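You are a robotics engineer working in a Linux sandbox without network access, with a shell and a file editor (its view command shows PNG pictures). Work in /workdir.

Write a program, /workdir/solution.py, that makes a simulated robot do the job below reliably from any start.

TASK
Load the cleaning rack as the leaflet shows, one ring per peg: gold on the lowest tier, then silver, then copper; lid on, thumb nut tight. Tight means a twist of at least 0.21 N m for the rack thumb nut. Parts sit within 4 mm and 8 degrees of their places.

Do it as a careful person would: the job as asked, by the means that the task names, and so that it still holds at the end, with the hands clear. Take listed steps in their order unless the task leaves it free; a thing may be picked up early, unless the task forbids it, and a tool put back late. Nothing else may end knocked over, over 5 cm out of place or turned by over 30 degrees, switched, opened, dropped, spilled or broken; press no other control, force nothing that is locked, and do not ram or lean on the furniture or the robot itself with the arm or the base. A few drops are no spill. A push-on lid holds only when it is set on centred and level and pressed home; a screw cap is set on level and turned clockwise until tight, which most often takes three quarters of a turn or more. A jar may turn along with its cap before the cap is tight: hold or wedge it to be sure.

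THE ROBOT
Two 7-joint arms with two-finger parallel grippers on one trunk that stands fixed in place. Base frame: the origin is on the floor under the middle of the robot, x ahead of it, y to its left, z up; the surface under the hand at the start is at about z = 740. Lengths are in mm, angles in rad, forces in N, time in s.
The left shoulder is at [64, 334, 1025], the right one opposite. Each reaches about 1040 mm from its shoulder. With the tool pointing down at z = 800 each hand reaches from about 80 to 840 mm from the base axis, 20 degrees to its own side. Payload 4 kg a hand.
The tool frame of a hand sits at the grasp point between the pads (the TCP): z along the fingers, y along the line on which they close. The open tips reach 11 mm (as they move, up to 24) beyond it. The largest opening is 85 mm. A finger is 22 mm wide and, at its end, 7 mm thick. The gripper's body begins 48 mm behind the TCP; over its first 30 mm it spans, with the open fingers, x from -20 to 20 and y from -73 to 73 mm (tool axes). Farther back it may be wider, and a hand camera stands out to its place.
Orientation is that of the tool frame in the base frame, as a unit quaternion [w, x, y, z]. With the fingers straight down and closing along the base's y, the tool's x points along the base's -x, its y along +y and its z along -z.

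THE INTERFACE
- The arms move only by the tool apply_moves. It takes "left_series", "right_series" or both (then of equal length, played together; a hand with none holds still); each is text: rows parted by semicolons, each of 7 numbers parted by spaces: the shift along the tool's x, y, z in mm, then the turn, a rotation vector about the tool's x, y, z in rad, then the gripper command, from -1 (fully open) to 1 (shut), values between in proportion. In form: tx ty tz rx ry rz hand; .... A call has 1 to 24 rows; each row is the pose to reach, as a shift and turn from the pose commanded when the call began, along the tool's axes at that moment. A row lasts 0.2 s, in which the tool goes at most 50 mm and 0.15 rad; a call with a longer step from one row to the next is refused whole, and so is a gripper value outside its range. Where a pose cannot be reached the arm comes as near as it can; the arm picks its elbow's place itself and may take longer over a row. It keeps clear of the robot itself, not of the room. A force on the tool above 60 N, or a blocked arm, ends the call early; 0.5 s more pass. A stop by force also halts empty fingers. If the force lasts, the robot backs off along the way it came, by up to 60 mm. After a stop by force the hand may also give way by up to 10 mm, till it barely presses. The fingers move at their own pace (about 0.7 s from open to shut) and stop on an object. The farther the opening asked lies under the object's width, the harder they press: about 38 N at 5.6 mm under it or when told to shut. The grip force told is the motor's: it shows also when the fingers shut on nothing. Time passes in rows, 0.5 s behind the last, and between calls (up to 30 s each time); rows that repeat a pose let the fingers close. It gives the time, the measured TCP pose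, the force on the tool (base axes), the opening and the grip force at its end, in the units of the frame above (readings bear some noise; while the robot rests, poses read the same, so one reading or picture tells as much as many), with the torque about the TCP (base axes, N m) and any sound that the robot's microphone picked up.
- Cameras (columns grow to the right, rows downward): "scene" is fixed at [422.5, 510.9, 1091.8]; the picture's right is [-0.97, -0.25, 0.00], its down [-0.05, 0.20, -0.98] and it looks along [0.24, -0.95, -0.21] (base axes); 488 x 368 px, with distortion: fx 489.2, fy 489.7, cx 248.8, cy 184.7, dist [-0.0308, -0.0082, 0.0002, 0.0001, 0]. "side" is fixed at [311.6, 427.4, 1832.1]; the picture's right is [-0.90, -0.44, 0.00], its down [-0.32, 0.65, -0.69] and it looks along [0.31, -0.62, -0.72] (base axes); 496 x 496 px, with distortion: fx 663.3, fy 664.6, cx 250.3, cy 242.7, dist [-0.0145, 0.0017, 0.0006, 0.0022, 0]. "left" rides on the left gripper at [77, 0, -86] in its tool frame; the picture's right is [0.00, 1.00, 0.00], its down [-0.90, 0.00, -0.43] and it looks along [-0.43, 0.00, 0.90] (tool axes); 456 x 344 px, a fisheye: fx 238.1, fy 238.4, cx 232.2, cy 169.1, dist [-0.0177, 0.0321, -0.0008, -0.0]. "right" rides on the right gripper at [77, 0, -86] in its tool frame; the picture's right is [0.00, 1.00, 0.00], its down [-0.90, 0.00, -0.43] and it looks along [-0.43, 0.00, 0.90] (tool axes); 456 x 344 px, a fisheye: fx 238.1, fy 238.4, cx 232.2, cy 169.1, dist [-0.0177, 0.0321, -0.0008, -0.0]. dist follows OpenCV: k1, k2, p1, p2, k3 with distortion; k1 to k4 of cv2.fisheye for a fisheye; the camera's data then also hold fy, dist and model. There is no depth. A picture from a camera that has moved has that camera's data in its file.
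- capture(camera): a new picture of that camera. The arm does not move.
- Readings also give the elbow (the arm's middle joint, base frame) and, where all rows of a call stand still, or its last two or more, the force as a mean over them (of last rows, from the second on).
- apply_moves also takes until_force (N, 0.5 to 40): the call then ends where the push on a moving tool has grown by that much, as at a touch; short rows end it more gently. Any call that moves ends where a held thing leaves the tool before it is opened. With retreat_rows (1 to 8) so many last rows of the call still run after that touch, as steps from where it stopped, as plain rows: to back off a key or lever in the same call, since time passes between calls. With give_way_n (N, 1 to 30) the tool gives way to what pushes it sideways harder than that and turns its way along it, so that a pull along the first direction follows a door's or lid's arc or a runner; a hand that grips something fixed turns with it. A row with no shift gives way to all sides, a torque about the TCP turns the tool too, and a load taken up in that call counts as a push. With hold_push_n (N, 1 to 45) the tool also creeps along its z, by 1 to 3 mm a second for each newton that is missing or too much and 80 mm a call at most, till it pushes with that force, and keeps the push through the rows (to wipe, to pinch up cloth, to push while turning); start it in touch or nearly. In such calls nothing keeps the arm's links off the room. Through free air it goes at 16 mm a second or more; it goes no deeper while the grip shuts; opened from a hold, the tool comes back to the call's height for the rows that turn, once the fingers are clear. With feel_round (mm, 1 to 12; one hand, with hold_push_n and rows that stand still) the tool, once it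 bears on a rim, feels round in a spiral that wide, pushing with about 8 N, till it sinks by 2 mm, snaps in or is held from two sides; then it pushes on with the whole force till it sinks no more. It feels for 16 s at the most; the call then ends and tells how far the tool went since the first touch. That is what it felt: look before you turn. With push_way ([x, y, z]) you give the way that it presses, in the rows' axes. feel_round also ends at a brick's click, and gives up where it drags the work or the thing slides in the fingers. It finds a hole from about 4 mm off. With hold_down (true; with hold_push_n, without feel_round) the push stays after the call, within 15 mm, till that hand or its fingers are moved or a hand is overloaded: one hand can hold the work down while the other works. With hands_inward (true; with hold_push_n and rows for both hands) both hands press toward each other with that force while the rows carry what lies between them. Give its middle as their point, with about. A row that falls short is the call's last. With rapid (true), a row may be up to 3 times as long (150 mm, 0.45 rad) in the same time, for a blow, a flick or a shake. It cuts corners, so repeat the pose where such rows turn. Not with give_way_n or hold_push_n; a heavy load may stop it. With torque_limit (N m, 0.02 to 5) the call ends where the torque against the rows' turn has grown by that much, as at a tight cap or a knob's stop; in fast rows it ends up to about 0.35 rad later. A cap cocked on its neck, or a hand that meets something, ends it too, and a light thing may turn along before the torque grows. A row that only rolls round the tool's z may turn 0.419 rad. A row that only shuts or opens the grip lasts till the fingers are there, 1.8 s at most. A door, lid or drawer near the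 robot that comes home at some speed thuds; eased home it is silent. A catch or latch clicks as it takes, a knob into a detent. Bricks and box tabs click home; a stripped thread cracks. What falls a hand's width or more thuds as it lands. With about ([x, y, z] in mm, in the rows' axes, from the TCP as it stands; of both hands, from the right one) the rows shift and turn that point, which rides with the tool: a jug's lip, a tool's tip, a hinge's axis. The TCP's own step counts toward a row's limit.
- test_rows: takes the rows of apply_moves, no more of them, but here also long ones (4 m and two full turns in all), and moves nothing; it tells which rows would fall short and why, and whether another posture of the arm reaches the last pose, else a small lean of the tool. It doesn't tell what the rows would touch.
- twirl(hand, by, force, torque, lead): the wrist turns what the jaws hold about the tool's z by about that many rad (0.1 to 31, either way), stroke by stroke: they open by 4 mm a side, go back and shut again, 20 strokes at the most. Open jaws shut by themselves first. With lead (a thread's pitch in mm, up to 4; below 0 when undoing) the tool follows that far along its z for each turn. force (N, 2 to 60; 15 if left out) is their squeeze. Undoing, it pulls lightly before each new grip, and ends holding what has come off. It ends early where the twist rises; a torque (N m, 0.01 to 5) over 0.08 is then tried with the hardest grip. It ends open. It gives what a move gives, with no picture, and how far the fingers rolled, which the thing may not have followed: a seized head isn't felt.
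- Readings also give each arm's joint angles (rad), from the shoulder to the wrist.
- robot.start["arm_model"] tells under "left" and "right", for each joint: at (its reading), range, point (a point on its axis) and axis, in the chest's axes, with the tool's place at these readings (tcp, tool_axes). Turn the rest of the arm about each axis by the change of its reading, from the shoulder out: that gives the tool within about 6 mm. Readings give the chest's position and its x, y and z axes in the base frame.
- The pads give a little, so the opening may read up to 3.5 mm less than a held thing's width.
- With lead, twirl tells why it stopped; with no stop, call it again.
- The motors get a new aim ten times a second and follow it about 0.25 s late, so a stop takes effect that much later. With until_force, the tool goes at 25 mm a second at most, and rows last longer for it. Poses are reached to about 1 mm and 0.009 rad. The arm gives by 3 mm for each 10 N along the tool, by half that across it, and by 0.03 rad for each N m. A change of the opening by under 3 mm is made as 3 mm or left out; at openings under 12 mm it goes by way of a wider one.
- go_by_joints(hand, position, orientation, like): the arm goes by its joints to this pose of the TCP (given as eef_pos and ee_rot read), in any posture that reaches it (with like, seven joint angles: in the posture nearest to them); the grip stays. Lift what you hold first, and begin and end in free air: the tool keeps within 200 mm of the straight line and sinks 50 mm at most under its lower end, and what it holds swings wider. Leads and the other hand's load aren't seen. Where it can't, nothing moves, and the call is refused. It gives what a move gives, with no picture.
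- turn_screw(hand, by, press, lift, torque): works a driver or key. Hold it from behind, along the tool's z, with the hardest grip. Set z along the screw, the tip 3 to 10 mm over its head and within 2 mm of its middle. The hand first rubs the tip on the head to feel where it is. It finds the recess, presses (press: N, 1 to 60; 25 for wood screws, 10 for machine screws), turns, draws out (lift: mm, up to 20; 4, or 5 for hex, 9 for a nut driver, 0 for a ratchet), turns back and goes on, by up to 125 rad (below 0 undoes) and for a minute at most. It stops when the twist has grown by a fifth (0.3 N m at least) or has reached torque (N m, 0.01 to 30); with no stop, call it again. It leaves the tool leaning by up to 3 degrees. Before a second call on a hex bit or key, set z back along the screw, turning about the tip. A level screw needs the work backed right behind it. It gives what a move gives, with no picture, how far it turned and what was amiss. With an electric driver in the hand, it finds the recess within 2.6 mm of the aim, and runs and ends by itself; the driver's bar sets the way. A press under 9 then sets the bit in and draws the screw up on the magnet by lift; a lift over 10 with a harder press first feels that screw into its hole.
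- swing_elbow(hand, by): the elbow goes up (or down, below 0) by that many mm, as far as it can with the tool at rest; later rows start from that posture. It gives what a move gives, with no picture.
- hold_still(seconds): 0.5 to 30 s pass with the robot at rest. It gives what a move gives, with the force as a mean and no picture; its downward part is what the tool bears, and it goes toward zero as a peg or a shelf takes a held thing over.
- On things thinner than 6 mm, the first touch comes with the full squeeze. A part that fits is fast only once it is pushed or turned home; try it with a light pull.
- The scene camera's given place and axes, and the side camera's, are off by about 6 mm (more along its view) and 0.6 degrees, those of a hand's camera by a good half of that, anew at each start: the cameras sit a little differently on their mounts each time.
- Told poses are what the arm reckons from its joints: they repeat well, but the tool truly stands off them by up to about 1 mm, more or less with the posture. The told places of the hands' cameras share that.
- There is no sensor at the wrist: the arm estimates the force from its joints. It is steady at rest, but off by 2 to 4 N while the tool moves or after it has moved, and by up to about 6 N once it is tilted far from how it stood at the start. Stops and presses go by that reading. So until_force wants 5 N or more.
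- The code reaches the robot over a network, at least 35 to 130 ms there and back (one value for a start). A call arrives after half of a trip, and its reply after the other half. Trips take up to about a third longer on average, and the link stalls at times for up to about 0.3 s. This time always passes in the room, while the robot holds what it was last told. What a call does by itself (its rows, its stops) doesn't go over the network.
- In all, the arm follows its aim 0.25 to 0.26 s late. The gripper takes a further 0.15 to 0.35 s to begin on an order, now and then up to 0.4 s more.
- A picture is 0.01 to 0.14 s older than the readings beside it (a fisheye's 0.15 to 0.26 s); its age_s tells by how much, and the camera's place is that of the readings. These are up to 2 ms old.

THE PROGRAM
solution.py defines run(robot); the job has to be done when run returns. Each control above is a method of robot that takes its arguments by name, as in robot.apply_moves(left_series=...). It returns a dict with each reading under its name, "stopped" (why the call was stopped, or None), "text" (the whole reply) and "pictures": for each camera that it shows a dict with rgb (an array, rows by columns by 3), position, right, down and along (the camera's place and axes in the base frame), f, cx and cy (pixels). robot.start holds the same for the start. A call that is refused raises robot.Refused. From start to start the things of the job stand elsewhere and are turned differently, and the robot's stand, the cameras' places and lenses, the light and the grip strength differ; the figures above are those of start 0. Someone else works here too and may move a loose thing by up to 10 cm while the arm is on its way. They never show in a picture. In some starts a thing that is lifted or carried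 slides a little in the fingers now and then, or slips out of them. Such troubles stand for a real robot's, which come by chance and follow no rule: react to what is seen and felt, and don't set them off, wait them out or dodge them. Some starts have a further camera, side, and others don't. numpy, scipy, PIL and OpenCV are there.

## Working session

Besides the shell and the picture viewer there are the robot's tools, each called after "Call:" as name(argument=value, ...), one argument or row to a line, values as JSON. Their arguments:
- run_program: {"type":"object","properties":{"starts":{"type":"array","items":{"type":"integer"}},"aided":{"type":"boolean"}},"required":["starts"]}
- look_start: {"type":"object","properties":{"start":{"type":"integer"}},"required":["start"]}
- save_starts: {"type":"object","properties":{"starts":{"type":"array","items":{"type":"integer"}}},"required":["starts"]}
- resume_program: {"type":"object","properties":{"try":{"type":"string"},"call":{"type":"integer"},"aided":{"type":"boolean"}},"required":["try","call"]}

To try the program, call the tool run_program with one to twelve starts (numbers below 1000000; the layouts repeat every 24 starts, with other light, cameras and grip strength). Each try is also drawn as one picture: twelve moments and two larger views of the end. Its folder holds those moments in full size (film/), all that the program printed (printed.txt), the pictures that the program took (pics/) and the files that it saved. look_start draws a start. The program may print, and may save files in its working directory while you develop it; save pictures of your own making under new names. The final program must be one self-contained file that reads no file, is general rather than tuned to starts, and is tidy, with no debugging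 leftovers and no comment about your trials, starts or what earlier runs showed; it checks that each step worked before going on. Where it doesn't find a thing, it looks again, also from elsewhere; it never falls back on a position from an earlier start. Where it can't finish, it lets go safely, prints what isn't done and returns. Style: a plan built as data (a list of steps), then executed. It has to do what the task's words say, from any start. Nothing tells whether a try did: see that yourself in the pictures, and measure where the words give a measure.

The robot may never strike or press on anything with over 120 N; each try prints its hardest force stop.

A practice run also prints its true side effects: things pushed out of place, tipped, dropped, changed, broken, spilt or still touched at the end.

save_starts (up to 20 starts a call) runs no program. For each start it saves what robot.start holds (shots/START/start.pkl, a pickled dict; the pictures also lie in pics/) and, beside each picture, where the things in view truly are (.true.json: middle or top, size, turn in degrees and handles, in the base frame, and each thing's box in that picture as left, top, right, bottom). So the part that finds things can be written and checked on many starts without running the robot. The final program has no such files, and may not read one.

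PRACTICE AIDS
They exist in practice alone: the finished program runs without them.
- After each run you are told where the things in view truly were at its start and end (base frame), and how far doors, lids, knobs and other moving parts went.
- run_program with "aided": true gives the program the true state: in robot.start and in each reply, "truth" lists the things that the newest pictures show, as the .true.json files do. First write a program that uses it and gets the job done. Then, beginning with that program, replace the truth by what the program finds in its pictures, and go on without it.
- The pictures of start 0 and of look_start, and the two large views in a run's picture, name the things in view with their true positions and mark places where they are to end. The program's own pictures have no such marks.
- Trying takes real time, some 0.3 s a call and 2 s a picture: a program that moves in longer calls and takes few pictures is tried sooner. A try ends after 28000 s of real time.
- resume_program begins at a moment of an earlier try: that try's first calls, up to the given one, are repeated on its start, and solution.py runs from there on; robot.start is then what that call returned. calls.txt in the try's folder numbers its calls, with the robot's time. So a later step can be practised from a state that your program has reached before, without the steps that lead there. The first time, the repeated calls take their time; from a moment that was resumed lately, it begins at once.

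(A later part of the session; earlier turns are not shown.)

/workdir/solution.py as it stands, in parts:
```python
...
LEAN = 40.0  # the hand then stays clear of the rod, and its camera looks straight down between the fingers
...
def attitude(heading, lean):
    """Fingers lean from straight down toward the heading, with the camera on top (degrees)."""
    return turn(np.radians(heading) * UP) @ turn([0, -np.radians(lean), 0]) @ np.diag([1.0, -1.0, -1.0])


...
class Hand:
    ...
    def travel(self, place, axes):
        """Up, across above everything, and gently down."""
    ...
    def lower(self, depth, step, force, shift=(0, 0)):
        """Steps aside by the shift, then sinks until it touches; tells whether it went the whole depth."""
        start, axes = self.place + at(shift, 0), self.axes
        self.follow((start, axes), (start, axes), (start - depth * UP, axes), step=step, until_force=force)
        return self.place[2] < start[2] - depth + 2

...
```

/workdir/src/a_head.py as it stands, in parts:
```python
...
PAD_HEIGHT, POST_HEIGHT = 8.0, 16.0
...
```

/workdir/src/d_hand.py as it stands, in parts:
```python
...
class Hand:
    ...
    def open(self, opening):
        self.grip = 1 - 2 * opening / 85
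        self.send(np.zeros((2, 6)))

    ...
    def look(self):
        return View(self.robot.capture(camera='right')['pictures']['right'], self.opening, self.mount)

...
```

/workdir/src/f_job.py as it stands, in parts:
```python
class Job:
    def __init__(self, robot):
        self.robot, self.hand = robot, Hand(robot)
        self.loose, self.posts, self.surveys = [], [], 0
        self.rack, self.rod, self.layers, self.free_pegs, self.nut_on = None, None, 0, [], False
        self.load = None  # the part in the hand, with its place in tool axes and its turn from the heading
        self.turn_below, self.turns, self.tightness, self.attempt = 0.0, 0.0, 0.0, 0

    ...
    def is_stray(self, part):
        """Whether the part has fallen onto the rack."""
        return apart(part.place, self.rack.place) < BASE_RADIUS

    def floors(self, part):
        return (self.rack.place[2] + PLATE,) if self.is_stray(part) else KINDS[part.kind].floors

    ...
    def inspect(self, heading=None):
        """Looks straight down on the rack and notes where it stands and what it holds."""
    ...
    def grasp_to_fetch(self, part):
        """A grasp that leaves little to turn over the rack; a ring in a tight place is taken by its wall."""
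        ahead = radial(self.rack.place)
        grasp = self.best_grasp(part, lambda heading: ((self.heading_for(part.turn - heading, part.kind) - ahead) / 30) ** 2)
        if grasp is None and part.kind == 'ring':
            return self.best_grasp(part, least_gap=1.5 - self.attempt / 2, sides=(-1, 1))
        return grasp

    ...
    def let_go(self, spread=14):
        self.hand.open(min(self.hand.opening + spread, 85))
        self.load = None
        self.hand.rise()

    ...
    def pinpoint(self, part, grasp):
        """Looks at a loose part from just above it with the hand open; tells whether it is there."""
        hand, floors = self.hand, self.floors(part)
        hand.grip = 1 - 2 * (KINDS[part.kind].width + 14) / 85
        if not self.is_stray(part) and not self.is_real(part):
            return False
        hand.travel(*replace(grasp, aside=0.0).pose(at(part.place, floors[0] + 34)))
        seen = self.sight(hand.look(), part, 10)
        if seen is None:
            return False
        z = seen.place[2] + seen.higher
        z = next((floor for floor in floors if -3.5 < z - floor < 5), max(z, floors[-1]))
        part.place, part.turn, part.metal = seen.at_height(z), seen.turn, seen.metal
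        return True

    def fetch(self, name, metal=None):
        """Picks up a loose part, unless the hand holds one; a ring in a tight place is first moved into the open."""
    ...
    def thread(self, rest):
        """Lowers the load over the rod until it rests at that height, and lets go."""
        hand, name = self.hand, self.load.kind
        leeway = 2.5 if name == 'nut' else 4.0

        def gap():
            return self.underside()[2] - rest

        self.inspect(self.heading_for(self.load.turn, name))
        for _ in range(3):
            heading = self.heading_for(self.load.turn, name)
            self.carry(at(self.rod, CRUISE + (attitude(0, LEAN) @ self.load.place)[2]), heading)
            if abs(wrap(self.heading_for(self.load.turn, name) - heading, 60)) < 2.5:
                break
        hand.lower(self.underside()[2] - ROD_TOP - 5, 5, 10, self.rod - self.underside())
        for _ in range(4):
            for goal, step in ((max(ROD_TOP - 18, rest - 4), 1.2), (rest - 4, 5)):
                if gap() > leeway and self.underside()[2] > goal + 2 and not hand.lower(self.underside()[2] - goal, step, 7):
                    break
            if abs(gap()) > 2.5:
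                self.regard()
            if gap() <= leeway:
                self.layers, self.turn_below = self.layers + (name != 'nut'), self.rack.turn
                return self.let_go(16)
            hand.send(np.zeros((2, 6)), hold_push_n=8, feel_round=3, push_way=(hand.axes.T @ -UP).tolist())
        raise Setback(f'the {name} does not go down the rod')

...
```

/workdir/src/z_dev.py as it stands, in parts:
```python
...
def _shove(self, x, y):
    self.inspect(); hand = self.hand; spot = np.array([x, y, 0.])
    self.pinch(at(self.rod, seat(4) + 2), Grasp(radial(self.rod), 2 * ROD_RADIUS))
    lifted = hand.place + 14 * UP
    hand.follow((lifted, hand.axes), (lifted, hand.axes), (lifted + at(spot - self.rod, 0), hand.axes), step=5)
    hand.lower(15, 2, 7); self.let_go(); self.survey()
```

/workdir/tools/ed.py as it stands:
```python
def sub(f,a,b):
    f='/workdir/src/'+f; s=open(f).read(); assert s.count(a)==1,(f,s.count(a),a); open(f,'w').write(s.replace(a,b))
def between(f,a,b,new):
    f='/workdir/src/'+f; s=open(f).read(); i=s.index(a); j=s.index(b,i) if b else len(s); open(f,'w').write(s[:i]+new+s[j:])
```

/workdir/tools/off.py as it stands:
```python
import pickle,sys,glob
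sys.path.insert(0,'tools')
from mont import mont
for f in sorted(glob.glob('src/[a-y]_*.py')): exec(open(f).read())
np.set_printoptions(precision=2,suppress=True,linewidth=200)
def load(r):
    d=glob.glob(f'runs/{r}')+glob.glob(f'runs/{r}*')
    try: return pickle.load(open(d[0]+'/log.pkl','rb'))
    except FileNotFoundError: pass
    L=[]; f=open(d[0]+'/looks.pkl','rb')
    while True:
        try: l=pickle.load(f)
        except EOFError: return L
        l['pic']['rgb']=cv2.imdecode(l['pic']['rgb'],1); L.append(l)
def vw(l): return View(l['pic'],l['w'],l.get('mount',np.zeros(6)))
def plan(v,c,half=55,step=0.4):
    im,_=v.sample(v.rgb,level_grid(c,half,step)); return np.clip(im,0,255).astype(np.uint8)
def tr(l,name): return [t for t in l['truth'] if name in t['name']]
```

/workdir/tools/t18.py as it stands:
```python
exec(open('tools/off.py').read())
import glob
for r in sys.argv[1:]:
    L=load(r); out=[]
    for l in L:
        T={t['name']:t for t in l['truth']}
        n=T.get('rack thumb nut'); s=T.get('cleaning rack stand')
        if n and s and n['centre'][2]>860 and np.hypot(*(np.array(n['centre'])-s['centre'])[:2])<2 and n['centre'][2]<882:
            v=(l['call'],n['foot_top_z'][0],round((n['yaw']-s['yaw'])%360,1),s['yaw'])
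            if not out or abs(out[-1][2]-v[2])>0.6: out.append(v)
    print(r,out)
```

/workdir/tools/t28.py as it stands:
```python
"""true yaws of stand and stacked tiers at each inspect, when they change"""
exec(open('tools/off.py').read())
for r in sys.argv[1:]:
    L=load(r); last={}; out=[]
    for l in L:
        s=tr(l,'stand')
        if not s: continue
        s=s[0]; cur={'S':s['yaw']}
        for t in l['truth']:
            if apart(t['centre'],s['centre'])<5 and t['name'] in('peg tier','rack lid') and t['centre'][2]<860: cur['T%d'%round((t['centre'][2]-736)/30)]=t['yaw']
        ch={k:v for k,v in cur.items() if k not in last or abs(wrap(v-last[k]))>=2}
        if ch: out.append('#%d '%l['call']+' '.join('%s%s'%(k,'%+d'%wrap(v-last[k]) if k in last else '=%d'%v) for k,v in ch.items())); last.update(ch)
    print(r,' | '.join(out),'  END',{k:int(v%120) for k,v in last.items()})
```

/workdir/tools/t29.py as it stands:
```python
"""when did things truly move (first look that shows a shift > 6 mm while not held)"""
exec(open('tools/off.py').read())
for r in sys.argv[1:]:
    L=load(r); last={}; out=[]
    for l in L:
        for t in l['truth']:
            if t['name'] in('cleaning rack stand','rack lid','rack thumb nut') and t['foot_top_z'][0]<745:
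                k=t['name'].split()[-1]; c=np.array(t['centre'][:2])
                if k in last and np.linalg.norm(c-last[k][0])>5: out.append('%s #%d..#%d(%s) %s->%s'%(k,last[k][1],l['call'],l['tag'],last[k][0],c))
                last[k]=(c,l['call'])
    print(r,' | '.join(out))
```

```bash
cd /workdir; python3 tools/t29.py 039_start1200 039_start1220; python3 tools/t18.py 039_start1200 039_start1220; python3 tools/t28.py 039_start1200 039_start1220; grep -A12 "== shove" runs/039_start1220/out.txt | cut -c1-170; grep -h "NOTE" runs/039*/out.txt | cut -c1-170 | head
```

```text
039_start1200 stand #49..#60(survey) [ 784. -379.]->[ 837. -401.] | stand #358..#370(inspect) [ 839. -400.]->[ 742. -395.]
039_start1220 stand #49..#60(survey) [ 773. -447.]->[ 835. -451.] | stand #72..#83(survey) [ 835. -451.]->[ 839. -399.] | stand #404..#416(inspect) [ 845. -399.]->[ 735. -423.]
039_start1200 [(389, 869.0, 140.0, 84.0), (478, 862.0, 121.0, 80.0)]
039_start1220 [(436, 869.0, 350.0, -103.0), (534, 862.0, 321.0, -115.0)]
039_start1200 #5 S=85 | #93 T1=-35 | #141 T1-120 | #180 T2=-35 | #228 T2+117 | #268 T3=-37 | #318 T3-121 | #358 T4=82 | #478 S-5 T3-4 T2-4 T1-4 T4-5   END {'S': 80, 'T1': 81, 'T2': 78, 'T3': 78, 'T4': 77}
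039_start1220 #5 S=-108 | #60 S+11 | #116 T1=-35 | #164 T1-120 | #225 T2=-36 | #275 T2-120 | #314 T3=82 | #364 S-3 T3-122 T2-3 T1-3 | #404 T4=142 | #416 S-3 T3-3 T2-3 T1-3 T4-3 | #534 S-12 T3-12 T2-12 T1-12 T4-13   END {'S': 5, 'T1': 67, 'T2': 66, 'T3': 65, 'T4': 6}
   89 #47 == shove
   92 #49 inspect L 0 stand[ 773.4 -447.2  740. ] 0.61 h-2.6 t0 e[ 0.4 -0.2  0. ] rod [0.4 0.1] e [ 0.8 -0.2] free 0 nut False
   99 #53  lower [0.  0.1] 19.64 True z 889.20
  101 #54 PRINT shove: not yet (the grip missed)
  108 #58  unwind [ -5.  16.  -2. 103.  -1.  36.   4.]
  123 #70  survey rack stand[ 835.5 -450.4  740. ] 1.02 h-0.5 t0 e[0.5 0.6 0. ] ((tier, 705, -595, 1.70), (tier, 577, -621, 1.60), (tier, 820, -594, 1.40), (lid, 634, -44
  123 #70 recover
  126 #72 inspect L 0 stand[ 836.4 -450.5  740. ] 0.71 h-1.3 t0 e[1.4 0.5 0. ] rod [0.1 0.3] e [1.5 0.7] free 0 nut False
  133 #76  lower [ 0.3 -0. ] 19.64 True z 889.90
  134 #77 pinch 7.60 
  141 #79 lower  15 True z 890.80
  158 #93 survey rack stand[ 839.  -399.6  740. ] 1.05 h-0.3 t0 e[ 0.  -0.6  0. ] ((tier, 820, -595, 1.40), (tier, 705, -595, 1.40), (tier, 577, -622, 1.00), (lid, 633, -
  158 #93 == tier 1 on the rod
  160 #87   NOTE  ['the right tool went since the first touch: [-1.3, -0.4, -68.3]']
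```

```bash
cd /workdir; python3 - <<'E'
exec(open('/workdir/tools/ed.py').read())
sub('f_job.py',"""            if gap() <= leeway:
""","""            if gap() <= leeway:
                hand.look()
""")
E
ATT=2 UNTIL='gold ring 1 on its peg' python3 tools/build.py; grep -h -B1 " thread" runs/037*/out.txt runs/039*/out.txt | grep -v "^--\|thread" | awk '{print $3,$4,$5,$6,$7,$8}' | cut -c1-40 | sort | awk '{k=$1" "$3" "int($5/10); c[k]++} END{for(k in c) print k,c[k]}' | sort | head -30
```

```text
dev 1228 lines
NOTE in 0 3
NOTE right 0 2
lower False 79 14
lower False 82 14
lower False 85 12
lower False 87 12
lower False 89 10
lower False 90 2
regard 714.1 84 1
```

Call:
run_program(
  starts=[1220],
  aided=true,
)

```text
start 1220: the program ran to its end; ended at 170 s after 91 calls; force stops 0; side effects: none; picture: runs/040_start1220/film.png
truly, at the start (base frame, mm): cleaning rack stand middle [773.0, -447.0, 807.0], turned -108.0 degrees; peg tier middle [576.0, -622.0, 756.0], turned 6.0 degrees; plain gold ring middle [640.0, -228.0, 760.0], turned -90.0 degrees; plain gold ring middle [695.0, -332.0, 760.0], turned -90.0 degrees; plain gold ring middle [750.0, -280.0, 760.0], turned -90.0 degrees; peg tier middle [705.0, -595.0, 756.0], turned -65.0 degrees; plain silver ring middle [640.0, -280.0, 760.0], turned -90.0 degrees; plain silver ring middle [695.0, -228.0, 760.0], turned -90.0 degrees; plain silver ring middle [750.0, -332.0, 760.0], turned -90.0 degrees; peg tier middle [820.0, -595.0, 756.0], turned -40.0 degrees; plain copper ring middle [640.0, -332.0, 760.0], turned -90.0 degrees; plain copper ring middle [695.0, -280.0, 760.0], turned -90.0 degrees; plain copper ring middle [750.0, -228.0, 760.0], turned -90.0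 degrees; rack lid middle [633.0, -448.0, 749.0], turned 149.0 degrees; rack thumb nut middle [552.0, -276.0, 749.0], turned -99.0 degrees; rouge bar middle [585.0, -115.0, 767.0], turned -96.0 degrees
truly, at the end (base frame, mm): cleaning rack stand middle [773.0, -447.0, 807.0], turned -108.0 degrees; peg tier middle [576.0, -622.0, 756.0], turned 6.0 degrees; plain gold ring middle [640.0, -228.0, 760.0], turned -90.0 degrees; plain gold ring middle [753.0, -471.0, 759.0], turned -42.0 degrees; plain gold ring middle [750.0, -280.0, 760.0], turned -90.0 degrees; peg tier middle [705.0, -595.0, 756.0], turned -65.0 degrees; plain silver ring middle [640.0, -280.0, 760.0], turned -90.0 degrees; plain silver ring middle [695.0, -228.0, 760.0], turned -90.0 degrees; plain silver ring middle [750.0, -332.0, 760.0], turned -90.0 degrees; peg tier middle [773.0, -446.0, 767.0], turned -39.0 degrees; plain copper ring middle [640.0, -332.0, 760.0], turned -90.0 degrees; plain copper ring middle [695.0, -280.0, 760.0], turned -90.0 degrees; plain copper ring middle [750.0, -228.0, 760.0], turned -90.0 degrees; rack lid middle [633.0, -448.0, 749.0], turned 149.0 degrees; rack thumb nut middle [552.0, -276.0, 749.0], turned -99.0 degrees; rouge bar middle [585.0, -115.0, 767.0], turned -96.0 degrees
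The rack is loaded and the nut took 0.00 N m.
```

```bash
cd /workdir; sed -n '/== tier 1/,$p' runs/040*/out.txt | cut -c1-190 | head -50; python3 tools/t29.py 040_start1220
```

```text
   90 #47 == tier 1 on the rod
   94 #49   sight tier[ 821.3 -596.2  740. ] 0.99 h0.2 t110 e[ 1.3 -1.2  0. ]
  101 #52   sight tier[ 820.8 -595.4  740. ] 0.65 h0.0 t110 e[ 0.8 -0.4  0. ]
  101 #52  pinpoint True tier[ 820.8 -595.4  740. ] 0.94 h0.8 t110 e[ 0.8 -0.4  0. ] swing 4.96 
  105 #54   lower [-0.3  0.3] 34.58 True z 779.20
  106 #55  pinch 15.90 
  110 #58   inspect L 0 stand[ 773.5 -446.9  740. ] 0.62 h-3.4 t0 e[0.5 0.1 0. ] rod [-0.5 -0.3] e [ 0.  -0.3] free 0 nut False
  112 #60   regard tier[ 773.9 -446.9  901.5] 0.94 h0.8 t127 e[ 0.9 -0.9  0.5] hold [-22.8   0.2  37.4] tilt 0
  113 #62   regard tier[ 772.3 -447.1  902.1] 0.94 h0.8 t127 e[ 0.3 -1.1  0.1] hold [-22.8  -0.2  37.3] tilt 0
  115 #63   lower [ 0.8 -0.2] 23.13 True z 921.80
  120 #64   lower  22.53 True z 899.70
  125 #65   lower  108.43 False z 795.40
  128 #68  thread
  130 #70 inspect L 1 tier[ 773.5 -447.5  752. ] 0.98 h0.4 t111 e[ 0.5 -1.5  0. ] rod [-0.3 -0.2] e [ 0.1 -0.6] free 3 nut False
  130 #70 == gold ring 1 on its peg
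  132 #72   sight gold[ 695.7 -333.1  756. ] 0.91 h4.0 t0 e[ 0.7 -1.1  0. ]
  140 #75   sight gold[ 695.9 -332.8  756. ] 0.95 h0.9 t0 e[ 0.9 -0.8  0. ]
  140 #75  pinpoint True gold[ 695.9 -332.8  756. ] 1.43 h4.0 t0 e[ 0.9 -0.8  0. ] swing 4.98 
  144 #77   lower [-0.2  0.6] 34.26 True z 777.40
  145 #78  pinch 22.00 
  148 #81  inspect L 1 tier[ 773.1 -447.9  752. ] 0.98 h0.7 t111 e[ 0.1 -1.9  0. ] rod [-0.1 -0.3] e [ 0.1 -1.2] free 3 nut False
  158 #84  regard gold[ 753.  -473.1  782.7] 1.43 h4.0 t-51 e[-0.  -0.1 -0.3] hold [-9.4  1.  21.4] tilt 0
  160 #85  lower [1.2 2.3] 23 True z 782.10
  167 #89 inspect L 1 tier[ 773.8 -446.8  752. ] 0.92 h0.9 t111 e[ 0.8 -0.8  0. ] rod [-0.5 -0.3] e [ 0.3 -0. ] free 2 nut False
  170 #91 PRINT The rack is loaded and the nut took 0.00 N m.
  170 #91 END looks 29 cpu 10.99
040_start1220 
```

```bash
cd /workdir; python3 - <<'E'
exec(open('/workdir/tools/ed.py').read())
sub('f_job.py',"""                hand.look()
                self.layers""","""                self.layers""")
E
cat >> src/z_dev.py <<'E'


def _hide(job):
    job.fetch('ring', 'gold'); hand = job.hand; axes = attitude(10, LEAN)
    hand.travel(np.array([772., -412., 775.]) - axes @ job.load.place, axes); hand.lower(38, 4, 7); job.let_go(8)
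    _shove(job, 700, -402); job.inspect()
E
UNTIL='tier 2 on the rod' python3 tools/build.py resume 028_start2 'gold ring 3 on its peg'; cat >> solution.py <<'E'
_R = RESUME
def RESUME(job):
    _R(job); _hide(job)
E
```

```text
call 108
resume 1241 lines
```

Call:
resume_program(
  try="028_start2",
  call=108,
  aided=true,
)

```text
start 2: the program ran to its end; ended at 441 s after 121 calls; force stops 0; side effects: none; picture: runs/041_start2/film.png
truly, at the start (base frame, mm): cleaning rack stand middle [742.0, -329.0, 807.0], turned 141.0 degrees; peg tier middle [555.0, -467.0, 756.0], turned -62.0 degrees; plain gold ring middle [640.0, -128.0, 760.0], turned -90.0 degrees; plain gold ring middle [695.0, -232.0, 760.0], turned -90.0 degrees; plain gold ring middle [749.0, -179.0, 760.0], turned -86.0 degrees; peg tier middle [689.0, -506.0, 756.0], turned -73.0 degrees; plain silver ring middle [640.0, -180.0, 760.0], turned -90.0 degrees; plain silver ring middle [695.0, -128.0, 760.0], turned -90.0 degrees; plain silver ring middle [750.0, -232.0, 760.0], turned -90.0 degrees; peg tier middle [820.0, -495.0, 756.0], turned -40.0 degrees; plain copper ring middle [640.0, -232.0, 760.0], turned -90.0 degrees; plain copper ring middle [695.0, -180.0, 760.0], turned -90.0 degrees; plain copper ring middle [750.0, -128.0, 760.0], turned -90.0 degrees; rack lid middle [568.0, -323.0, 749.0], turned 22.0 degrees; rack thumb nut middle [556.0, -207.0, 749.0], turned 140.0 degrees; rouge bar middle [585.0, -15.0, 767.0], turned -96.0 degrees
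truly, at the end (base frame, mm): cleaning rack stand middle [699.0, -402.0, 807.0], turned 140.0 degrees; peg tier middle [555.0, -467.0, 756.0], turned -62.0 degrees; plain gold ring middle [731.0, -403.0, 759.0], turned 46.0 degrees; plain gold ring middle [683.0, -376.0, 759.0], turned -178.0 degrees; plain gold ring middle [685.0, -430.0, 759.0], turned -73.0 degrees; peg tier middle [699.0, -402.0, 798.0], turned -29.0 degrees; plain silver ring middle [640.0, -180.0, 760.0], turned -90.0 degrees; plain silver ring middle [695.0, -128.0, 760.0], turned -90.0 degrees; plain silver ring middle [750.0, -232.0, 760.0], turned -90.0 degrees; peg tier middle [699.0, -403.0, 767.0], turned 92.0 degrees; plain copper ring middle [640.0, -232.0, 760.0], turned -90.0 degrees; plain copper ring middle [695.0, -180.0, 760.0], turned -90.0 degrees; plain copper ring middle [750.0, -128.0, 760.0], turned -90.0 degrees; rack lid middle [568.0, -323.0, 749.0], turned 22.0 degrees; rack thumb nut middle [556.0, -207.0, 749.0], turned 140.0 degrees; transformer cover middle [565.0, -670.0, 766.0], turned -90.0 degrees
gold ring 3 on its peg: not yet (stopped in row 5 (right hand): the held thing left the tool; the commanded pose is now the measured one)
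The rack is loaded and the nut took 0.00 N m.
```

```bash
cd /workdir; grep -v "sight\|True copper\|True silver" runs/041*/out.txt | cut -c1-190 | sed -n 5,60p
```

```text
  238 #124 inspect L 1 tier[ 741.7 -329.2  752. ] 0.88 h1.2 t1 e[ 0.7 -0.2  0. ] rod [ 0.1 -0.4] e [-0.1 -0.6] free 1 nut False
  246 #128  lower [-0.3  0.1] 19.64 True z 890.00
  248 #129 pinch 7.60 
  255 #131 lower  15 False z 891.20
  274 #145 survey rack tier[ 701.3 -402.5  752. ] 1.43 h0.9 t119 e[ 0.3 -1.5  0. ] ((tier, 689, -507, 1.60), (tier, 555, -468, 1.10), (lid, 568, -324, 1.50), (nut, 556, -208, 1.00), (silver,
  277 #147 inspect L 1 tier[ 701.1 -402.6  752. ] 0.85 h1.7 t119 e[ 0.1 -1.6  0. ] rod [-0.2 -0.5] e [-0.  -2.1] free 1 nut False
  277 #147 == gold ring 3 on its peg
  290 #151    lower [0.4 0.1] 19.68 True z 793.90
  291 #152   pinch 16.60 
  310 #157    unwind [ -5.  16.  -3. 103.  -1.  36.   3.]
  312 #159   inspect L 1 tier[ 700.2 -403.7  752. ] 0.83 h2.3 t1 e[ 1.2 -0.7  0. ] rod [0.  0.6] e [ 1.2 -1.1] free 1 nut False
  312 #159  turn_top
  322 #164  pinpoint True gold[ 772.4 -411.8  740. ] 0.70 h-19.4 t0 e[0.4 0.2 0. ] swing -74.35 wall
  328 #166   lower [14.4  0.6] 49.83 True z 768.30
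  329 #167  pinch 2.20 
  330 #168  NOTE stopped in row 5 (right hand): the held thing left the tool; the commanded pose is now the measured one ['stopped in row 5 (right hand): the held thing left the tool; the co
  330 #168 PRINT gold ring 3 on its peg: not yet (stopped in row 5 (right hand): the held thing left the tool; the commanded pose is now the measured one)
  342 #172  unwind [ -3.  16.   0. 103.  -3.  37.   5.]
  358 #184  survey rack tier[ 700.3 -403.7  752. ] 1.38 h1.8 t1 e[ 1.3 -0.7  0. ] ((tier, 689, -508, 1.60), (tier, 555, -468, 1.40), (lid, 569, -323, 1.40), (nut, 557, -207, 1.00), (nut, 756
  358 #184 recover
  361 #186 inspect L 1 tier[ 700.8 -404.4  752. ] 0.83 h1.7 t2 e[ 1.8 -1.4  0. ] rod [-0.5  1. ] e [ 1.3 -1.4] free 1 nut False
  371 #191  pinpoint True gold[ 873.8 -386.8  748. ] 0.51 h9.9 t0 e[ 0.8 -0.8  8. ] swing 39.30 
  375 #193   lower [ 1.2 -0.1] 42.26 True z 769.10
  376 #194  pinch 22.00 
  380 #197  inspect L 1 tier[ 699.9 -403.7  752. ] 0.84 h0.6 t2 e[ 0.9 -0.7  0. ] rod [0.2 0.9] e [ 1.1 -0.8] free 1 nut False
  390 #200  regard gold[ 683.6 -376.7  782.7] 0.51 h9.9 t58 e[-0.4  0.3  8.7] hold [-9.3 -0.7 21. ] tilt 0
  393 #201  lower [-0.1  0.4] 23 False z 785.40
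  400 #206 inspect L 1 tier[ 699. -404.  752.] 0.71 h0.2 t1 e[ 0. -1.  0.] rod [-0.1 -0. ] e [-0.1 -2. ] free 0 nut False
  400 #206 == tier 1 in line
  400 #206 == tier 2 on the rod
  409 #211  pinpoint True tier[ 689.3 -506.8  740. ] 1.63 h0.5 t77 e[ 0.3 -0.8  0. ] swing 9.89 
  413 #213   lower [-1.1  1. ] 34.48 True z 779.50
  414 #214  pinch 15.80 
  418 #217   inspect L 1 tier[ 700.3 -403.8  752. ] 0.76 h0.5 t1 e[ 1.3 -0.8  0. ] rod [0.1 0.4] e [ 1.4 -1.4] free 0 nut False
  421 #219   regard tier[ 701.  -406.   898.9] 1.63 h0.5 t-38 e[ 1.  -1.  -0.1] hold [-25.1   1.6  40.1] tilt 1
  423 #220   lower [-0.6  2.6] 19.88 True z 925.00
  427 #221   lower  22.17 True z 903.20
  432 #222   lower  77.37 False z 829.50
  436 #225  thread
  438 #227 inspect L 2 tier[ 699.7 -402.5  783. ] 0.99 h0.2 t1 e[ 0.7 -0.5  0. ] rod [0.3 0.1] e [ 1.  -0.4] free 3 nut False
  441 #229 PRINT The rack is loaded and the nut took 0.00 N m.
  441 #229 END looks 30 cpu 14.70
```

```bash
cd /workdir; python3 - <<'E'
exec(open('/workdir/tools/ed.py').read())
sub('f_job.py',"""        if grasp is None and part.kind == 'ring':""","""        if grasp is None and part.kind == 'ring' and (self.is_stray(part) or self.attempt > 3):""")
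sub('f_job.py',"a ring in a tight place is taken by its wall.","as a last resort, a ring is taken by its wall.")
E
UNTIL='tier 2 on the rod' python3 tools/build.py resume 028_start2 'gold ring 3 on its peg'; cat >> solution.py <<'E'
_R = RESUME
def RESUME(job):
    _R(job); _hide(job)
E
```

```text
call 108
resume 1241 lines
```

Call:
resume_program(
  try="028_start2",
  call=108,
  aided=true,
)

```text
start 2: the program ran to its end; ended at 834 s after 330 calls; force stops 0; side effects: none; picture: runs/042_start2/film.png
truly, at the start (base frame, mm): cleaning rack stand middle [742.0, -329.0, 807.0], turned 141.0 degrees; peg tier middle [555.0, -467.0, 756.0], turned -62.0 degrees; plain gold ring middle [640.0, -128.0, 760.0], turned -90.0 degrees; plain gold ring middle [695.0, -232.0, 760.0], turned -90.0 degrees; plain gold ring middle [749.0, -179.0, 760.0], turned -86.0 degrees; peg tier middle [689.0, -506.0, 756.0], turned -73.0 degrees; plain silver ring middle [640.0, -180.0, 760.0], turned -90.0 degrees; plain silver ring middle [695.0, -128.0, 760.0], turned -90.0 degrees; plain silver ring middle [750.0, -232.0, 760.0], turned -90.0 degrees; peg tier middle [820.0, -495.0, 756.0], turned -40.0 degrees; plain copper ring middle [640.0, -232.0, 760.0], turned -90.0 degrees; plain copper ring middle [695.0, -180.0, 760.0], turned -90.0 degrees; plain copper ring middle [750.0, -128.0, 760.0], turned -90.0 degrees; rack lid middle [568.0, -323.0, 749.0], turned 22.0 degrees; rack thumb nut middle [556.0, -207.0, 749.0], turned 140.0 degrees; rouge bar middle [585.0, -15.0, 767.0], turned -96.0 degrees
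truly, at the end (base frame, mm): cleaning rack stand middle [679.0, -383.0, 807.0], turned 140.0 degrees; peg tier middle [555.0, -467.0, 756.0], turned -62.0 degrees; plain gold ring middle [711.0, -384.0, 759.0], turned 46.0 degrees; plain gold ring middle [664.0, -358.0, 759.0], turned 150.0 degrees; plain gold ring middle [665.0, -412.0, 759.0], turned -73.0 degrees; peg tier middle [679.0, -384.0, 798.0], turned -29.0 degrees; plain silver ring middle [640.0, -180.0, 760.0], turned -90.0 degrees; plain silver ring middle [695.0, -128.0, 760.0], turned -90.0 degrees; plain silver ring middle [750.0, -232.0, 760.0], turned -90.0 degrees; peg tier middle [679.0, -384.0, 767.0], turned 91.0 degrees; plain copper ring middle [640.0, -232.0, 760.0], turned -90.0 degrees; plain copper ring middle [695.0, -180.0, 760.0], turned -90.0 degrees; plain copper ring middle [750.0, -128.0, 760.0], turned -90.0 degrees; rack lid middle [568.0, -323.0, 749.0], turned 22.0 degrees; rack thumb nut middle [556.0, -207.0, 749.0], turned 140.0 degrees; transformer cover middle [565.0, -670.0, 766.0], turned -90.0 degrees
gold ring 3 on its peg: not yet (no gold ring can be taken)
gold ring 3 on its peg: not yet (no gold ring can be taken)
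gold ring 3 on its peg: not yet (no gold ring can be taken)
gold ring 3 on its peg: not yet (there is no room for the rack)
The rack is loaded and the nut took 0.00 N m.
```

```bash
cd /workdir; grep -v "sight\|True copper\|True silver" runs/042*/out.txt | cut -c1-150 | sed -n 11,60p
```

```text
  278 #148 == gold ring 3 on its peg
  290 #152    lower [0.5 0.4] 19.48 True z 793.90
  291 #153   pinch 15.80 
  310 #158    unwind [ -4.  16.  -1. 103.  -1.  36.   4.]
  311 #160   inspect L 1 tier[ 699.8 -403.9  752. ] 0.78 h0.6 t1 e[ 0.8 -1.9  0. ] rod [-0.1  0.3] e [ 0.7 -1.6] free 1 nut False
  311 #160  turn_top
  381 #195 PRINT gold ring 3 on its peg: not yet (no gold ring can be taken)
  389 #199  unwind [ -3.  16.  -0. 103.  -2.  37.   5.]
  404 #211  survey rack tier[ 699.7 -403.8  752. ] 1.31 h1.1 t1 e[ 0.7 -1.8  0. ] ((tier, 690, -506, 1.70), (tier, 556, -467, 1.40), (lid, 569, -323, 
  404 #211 recover
  406 #213 inspect L 1 tier[ 700. -403.  752.] 0.78 h2.8 t2 e[ 1. -1.  0.] rod [-0.7  0.7] e [ 0.4 -0.3] free 1 nut False
  488 #252  pinpoint False silver[ 696.8 -753.7  756. ] 0.30 h66.0 t0 swing 40.00 
  488 #252 PRINT gold ring 3 on its peg: not yet (no gold ring can be taken)
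  495 #255  unwind [ -3.  16.  -0. 103.  -2.  37.   4.]
  510 #267  survey rack tier[ 699.8 -403.7  752. ] 1.32 h0.5 t1 e[ 0.8 -1.7  0. ] ((tier, 689, -507, 1.70), (tier, 555, -468, 1.60), (lid, 568, -324, 
  510 #267 recover
  513 #269 inspect L 1 tier[ 699.5 -403.7  752. ] 0.82 h1.7 t1 e[ 0.5 -1.7  0. ] rod [-0.1  0.3] e [ 0.4 -1.3] free 1 nut False
  592 #308  pinpoint False silver[ 710.2 -746.1  756. ] 0.28 h70.7 t0 swing -30.00 
  593 #310  pinpoint False copper[ 763.2 -716.5  756. ] 0.23 h34.6 t0 swing -35.00 
  603 #314    lower [-0.  -0.4] 20.04 True z 889.50
  605 #315   pinch 7.60 
  610 #317   lower  15 True z 889.60
  614 #321   inspect L 1 tier[ 679.5 -385.3  752. ] 0.79 h0.4 t1 e[ 0.5 -1.3  0. ] rod [0.  0.2] e [ 0.5 -2.2] free 1 nut False
  614 #321  make_room
  614 #321 PRINT gold ring 3 on its peg: not yet (no gold ring can be taken)
  619 #324  unwind [ -3.  16.  -0. 103.  -2.  37.   4.]
  634 #336  survey rack tier[ 679.9 -385.4  752. ] 1.33 h0.7 t1 e[ 0.9 -1.4  0. ] ((tier, 689, -507, 1.60), (tier, 555, -468, 1.00), (lid, 569, -324, 
  634 #336 recover
  636 #338 inspect L 1 tier[ 679.8 -385.2  752. ] 0.81 h1.6 t1 e[ 0.8 -1.2  0. ] rod [-0.   0.7] e [ 0.8 -1.6] free 1 nut False
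  712 #376  pinpoint False silver[ 735.6 -741.8  756. ] 0.42 h62.6 t0 swing 60.00 
  713 #378  pinpoint False copper[ 768.3 -715.5  756. ] 0.38 h36.0 t0 swing 55.00 
  713 #378 PRINT gold ring 3 on its peg: not yet (there is no room for the rack)
  734 #381  unwind [ -5.  16.  -2. 102.  -2.  37.   4.]
  748 #393  survey rack tier[ 679.4 -385.8  752. ] 1.29 h-0.1 t1 e[ 0.4 -1.8  0. ] ((tier, 690, -507, 1.70), (tier, 556, -467, 1.40), (lid, 568, -324,
  748 #393 recover
  751 #395 inspect L 1 tier[ 680.2 -385.2  752. ] 0.82 h1.7 t1 e[ 1.2 -1.2  0. ] rod [-0.6  0.6] e [ 0.6 -1.6] free 1 nut False
  762 #400  pinpoint True gold[ 774.5 -413.3  748. ] 0.85 h-15.3 t0 e[ 1.5 -1.3  8. ] swing 74.50 
  766 #402   lower [1.8 1.6] 42.66 True z 769.50
  767 #403  pinch 22.00 
  772 #406  inspect L 1 tier[ 678.4 -385.3  752. ] 0.84 h0.6 t1 e[-0.6 -1.3  0. ] rod [0.6 1. ] e [-0.  -1.2] free 1 nut False
  782 #409  regard gold[ 662.6 -359.8  782.7] 0.85 h-15.3 t59 e[-0.4  0.2  8.7] hold [-7.4 -0.4 22.2] tilt 1
  784 #410  lower [0.9 2. ] 23 False z 785.00
  791 #415 inspect L 1 tier[ 679.6 -385.6  752. ] 0.80 h0.8 t1 e[ 0.6 -1.6  0. ] rod [-0.1  0.3] e [ 0.5 -2.3] free 0 nut False
  791 #415 == tier 1 in line
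  791 #415 == tier 2 on the rod
  801 #420  pinpoint True tier[ 689.3 -506.5  740. ] 1.67 h-1.2 t77 e[ 0.3 -0.5  0. ] swing -10.06 
  804 #422   lower [-0.3  0.3] 34.68 True z 779.50
  806 #423  pinch 15.80 
  810 #426   inspect L 1 tier[ 680.5 -385.4  752. ] 0.78 h1.6 t1 e[ 1.5 -1.4  0. ] rod [-0.5 -0.2] e [ 1.  -2.5] free 0 nut False
  812 #428   regard tier[ 680.1 -386.1  905.4] 1.67 h-1.2 t-18 e[ 0.1 -1.1  0.4] hold [-19.6   1.2  35. ] tilt 1
```

```bash
cd /workdir; python3 - <<'E'
exec(open('/workdir/tools/ed.py').read())
sub('f_job.py',"""        z = next((floor for floor in floors if -3.5 < z - floor < 5), max(z, floors[-1]))
""","""        z = floors[0] if -3.5 < z - floors[0] < 5 else max(z - PAD_HEIGHT, min(floors))  # if unsure, feel for the floor
""")
E
cat > tools/verdict.py <<'E'
"""verdict from the end truth in a run folder's reply text"""
E
ls runs/037_start1008; DROP='ring=0.3,tier=0.15,lid=0.3,nut=0.3' python3 tools/build.py
```

```text
calls.txt
film
film.png
looks.pkl
moves.txt
out.txt
pics
printed.txt
solution.py
states.pkl
dev 1232 lines
```

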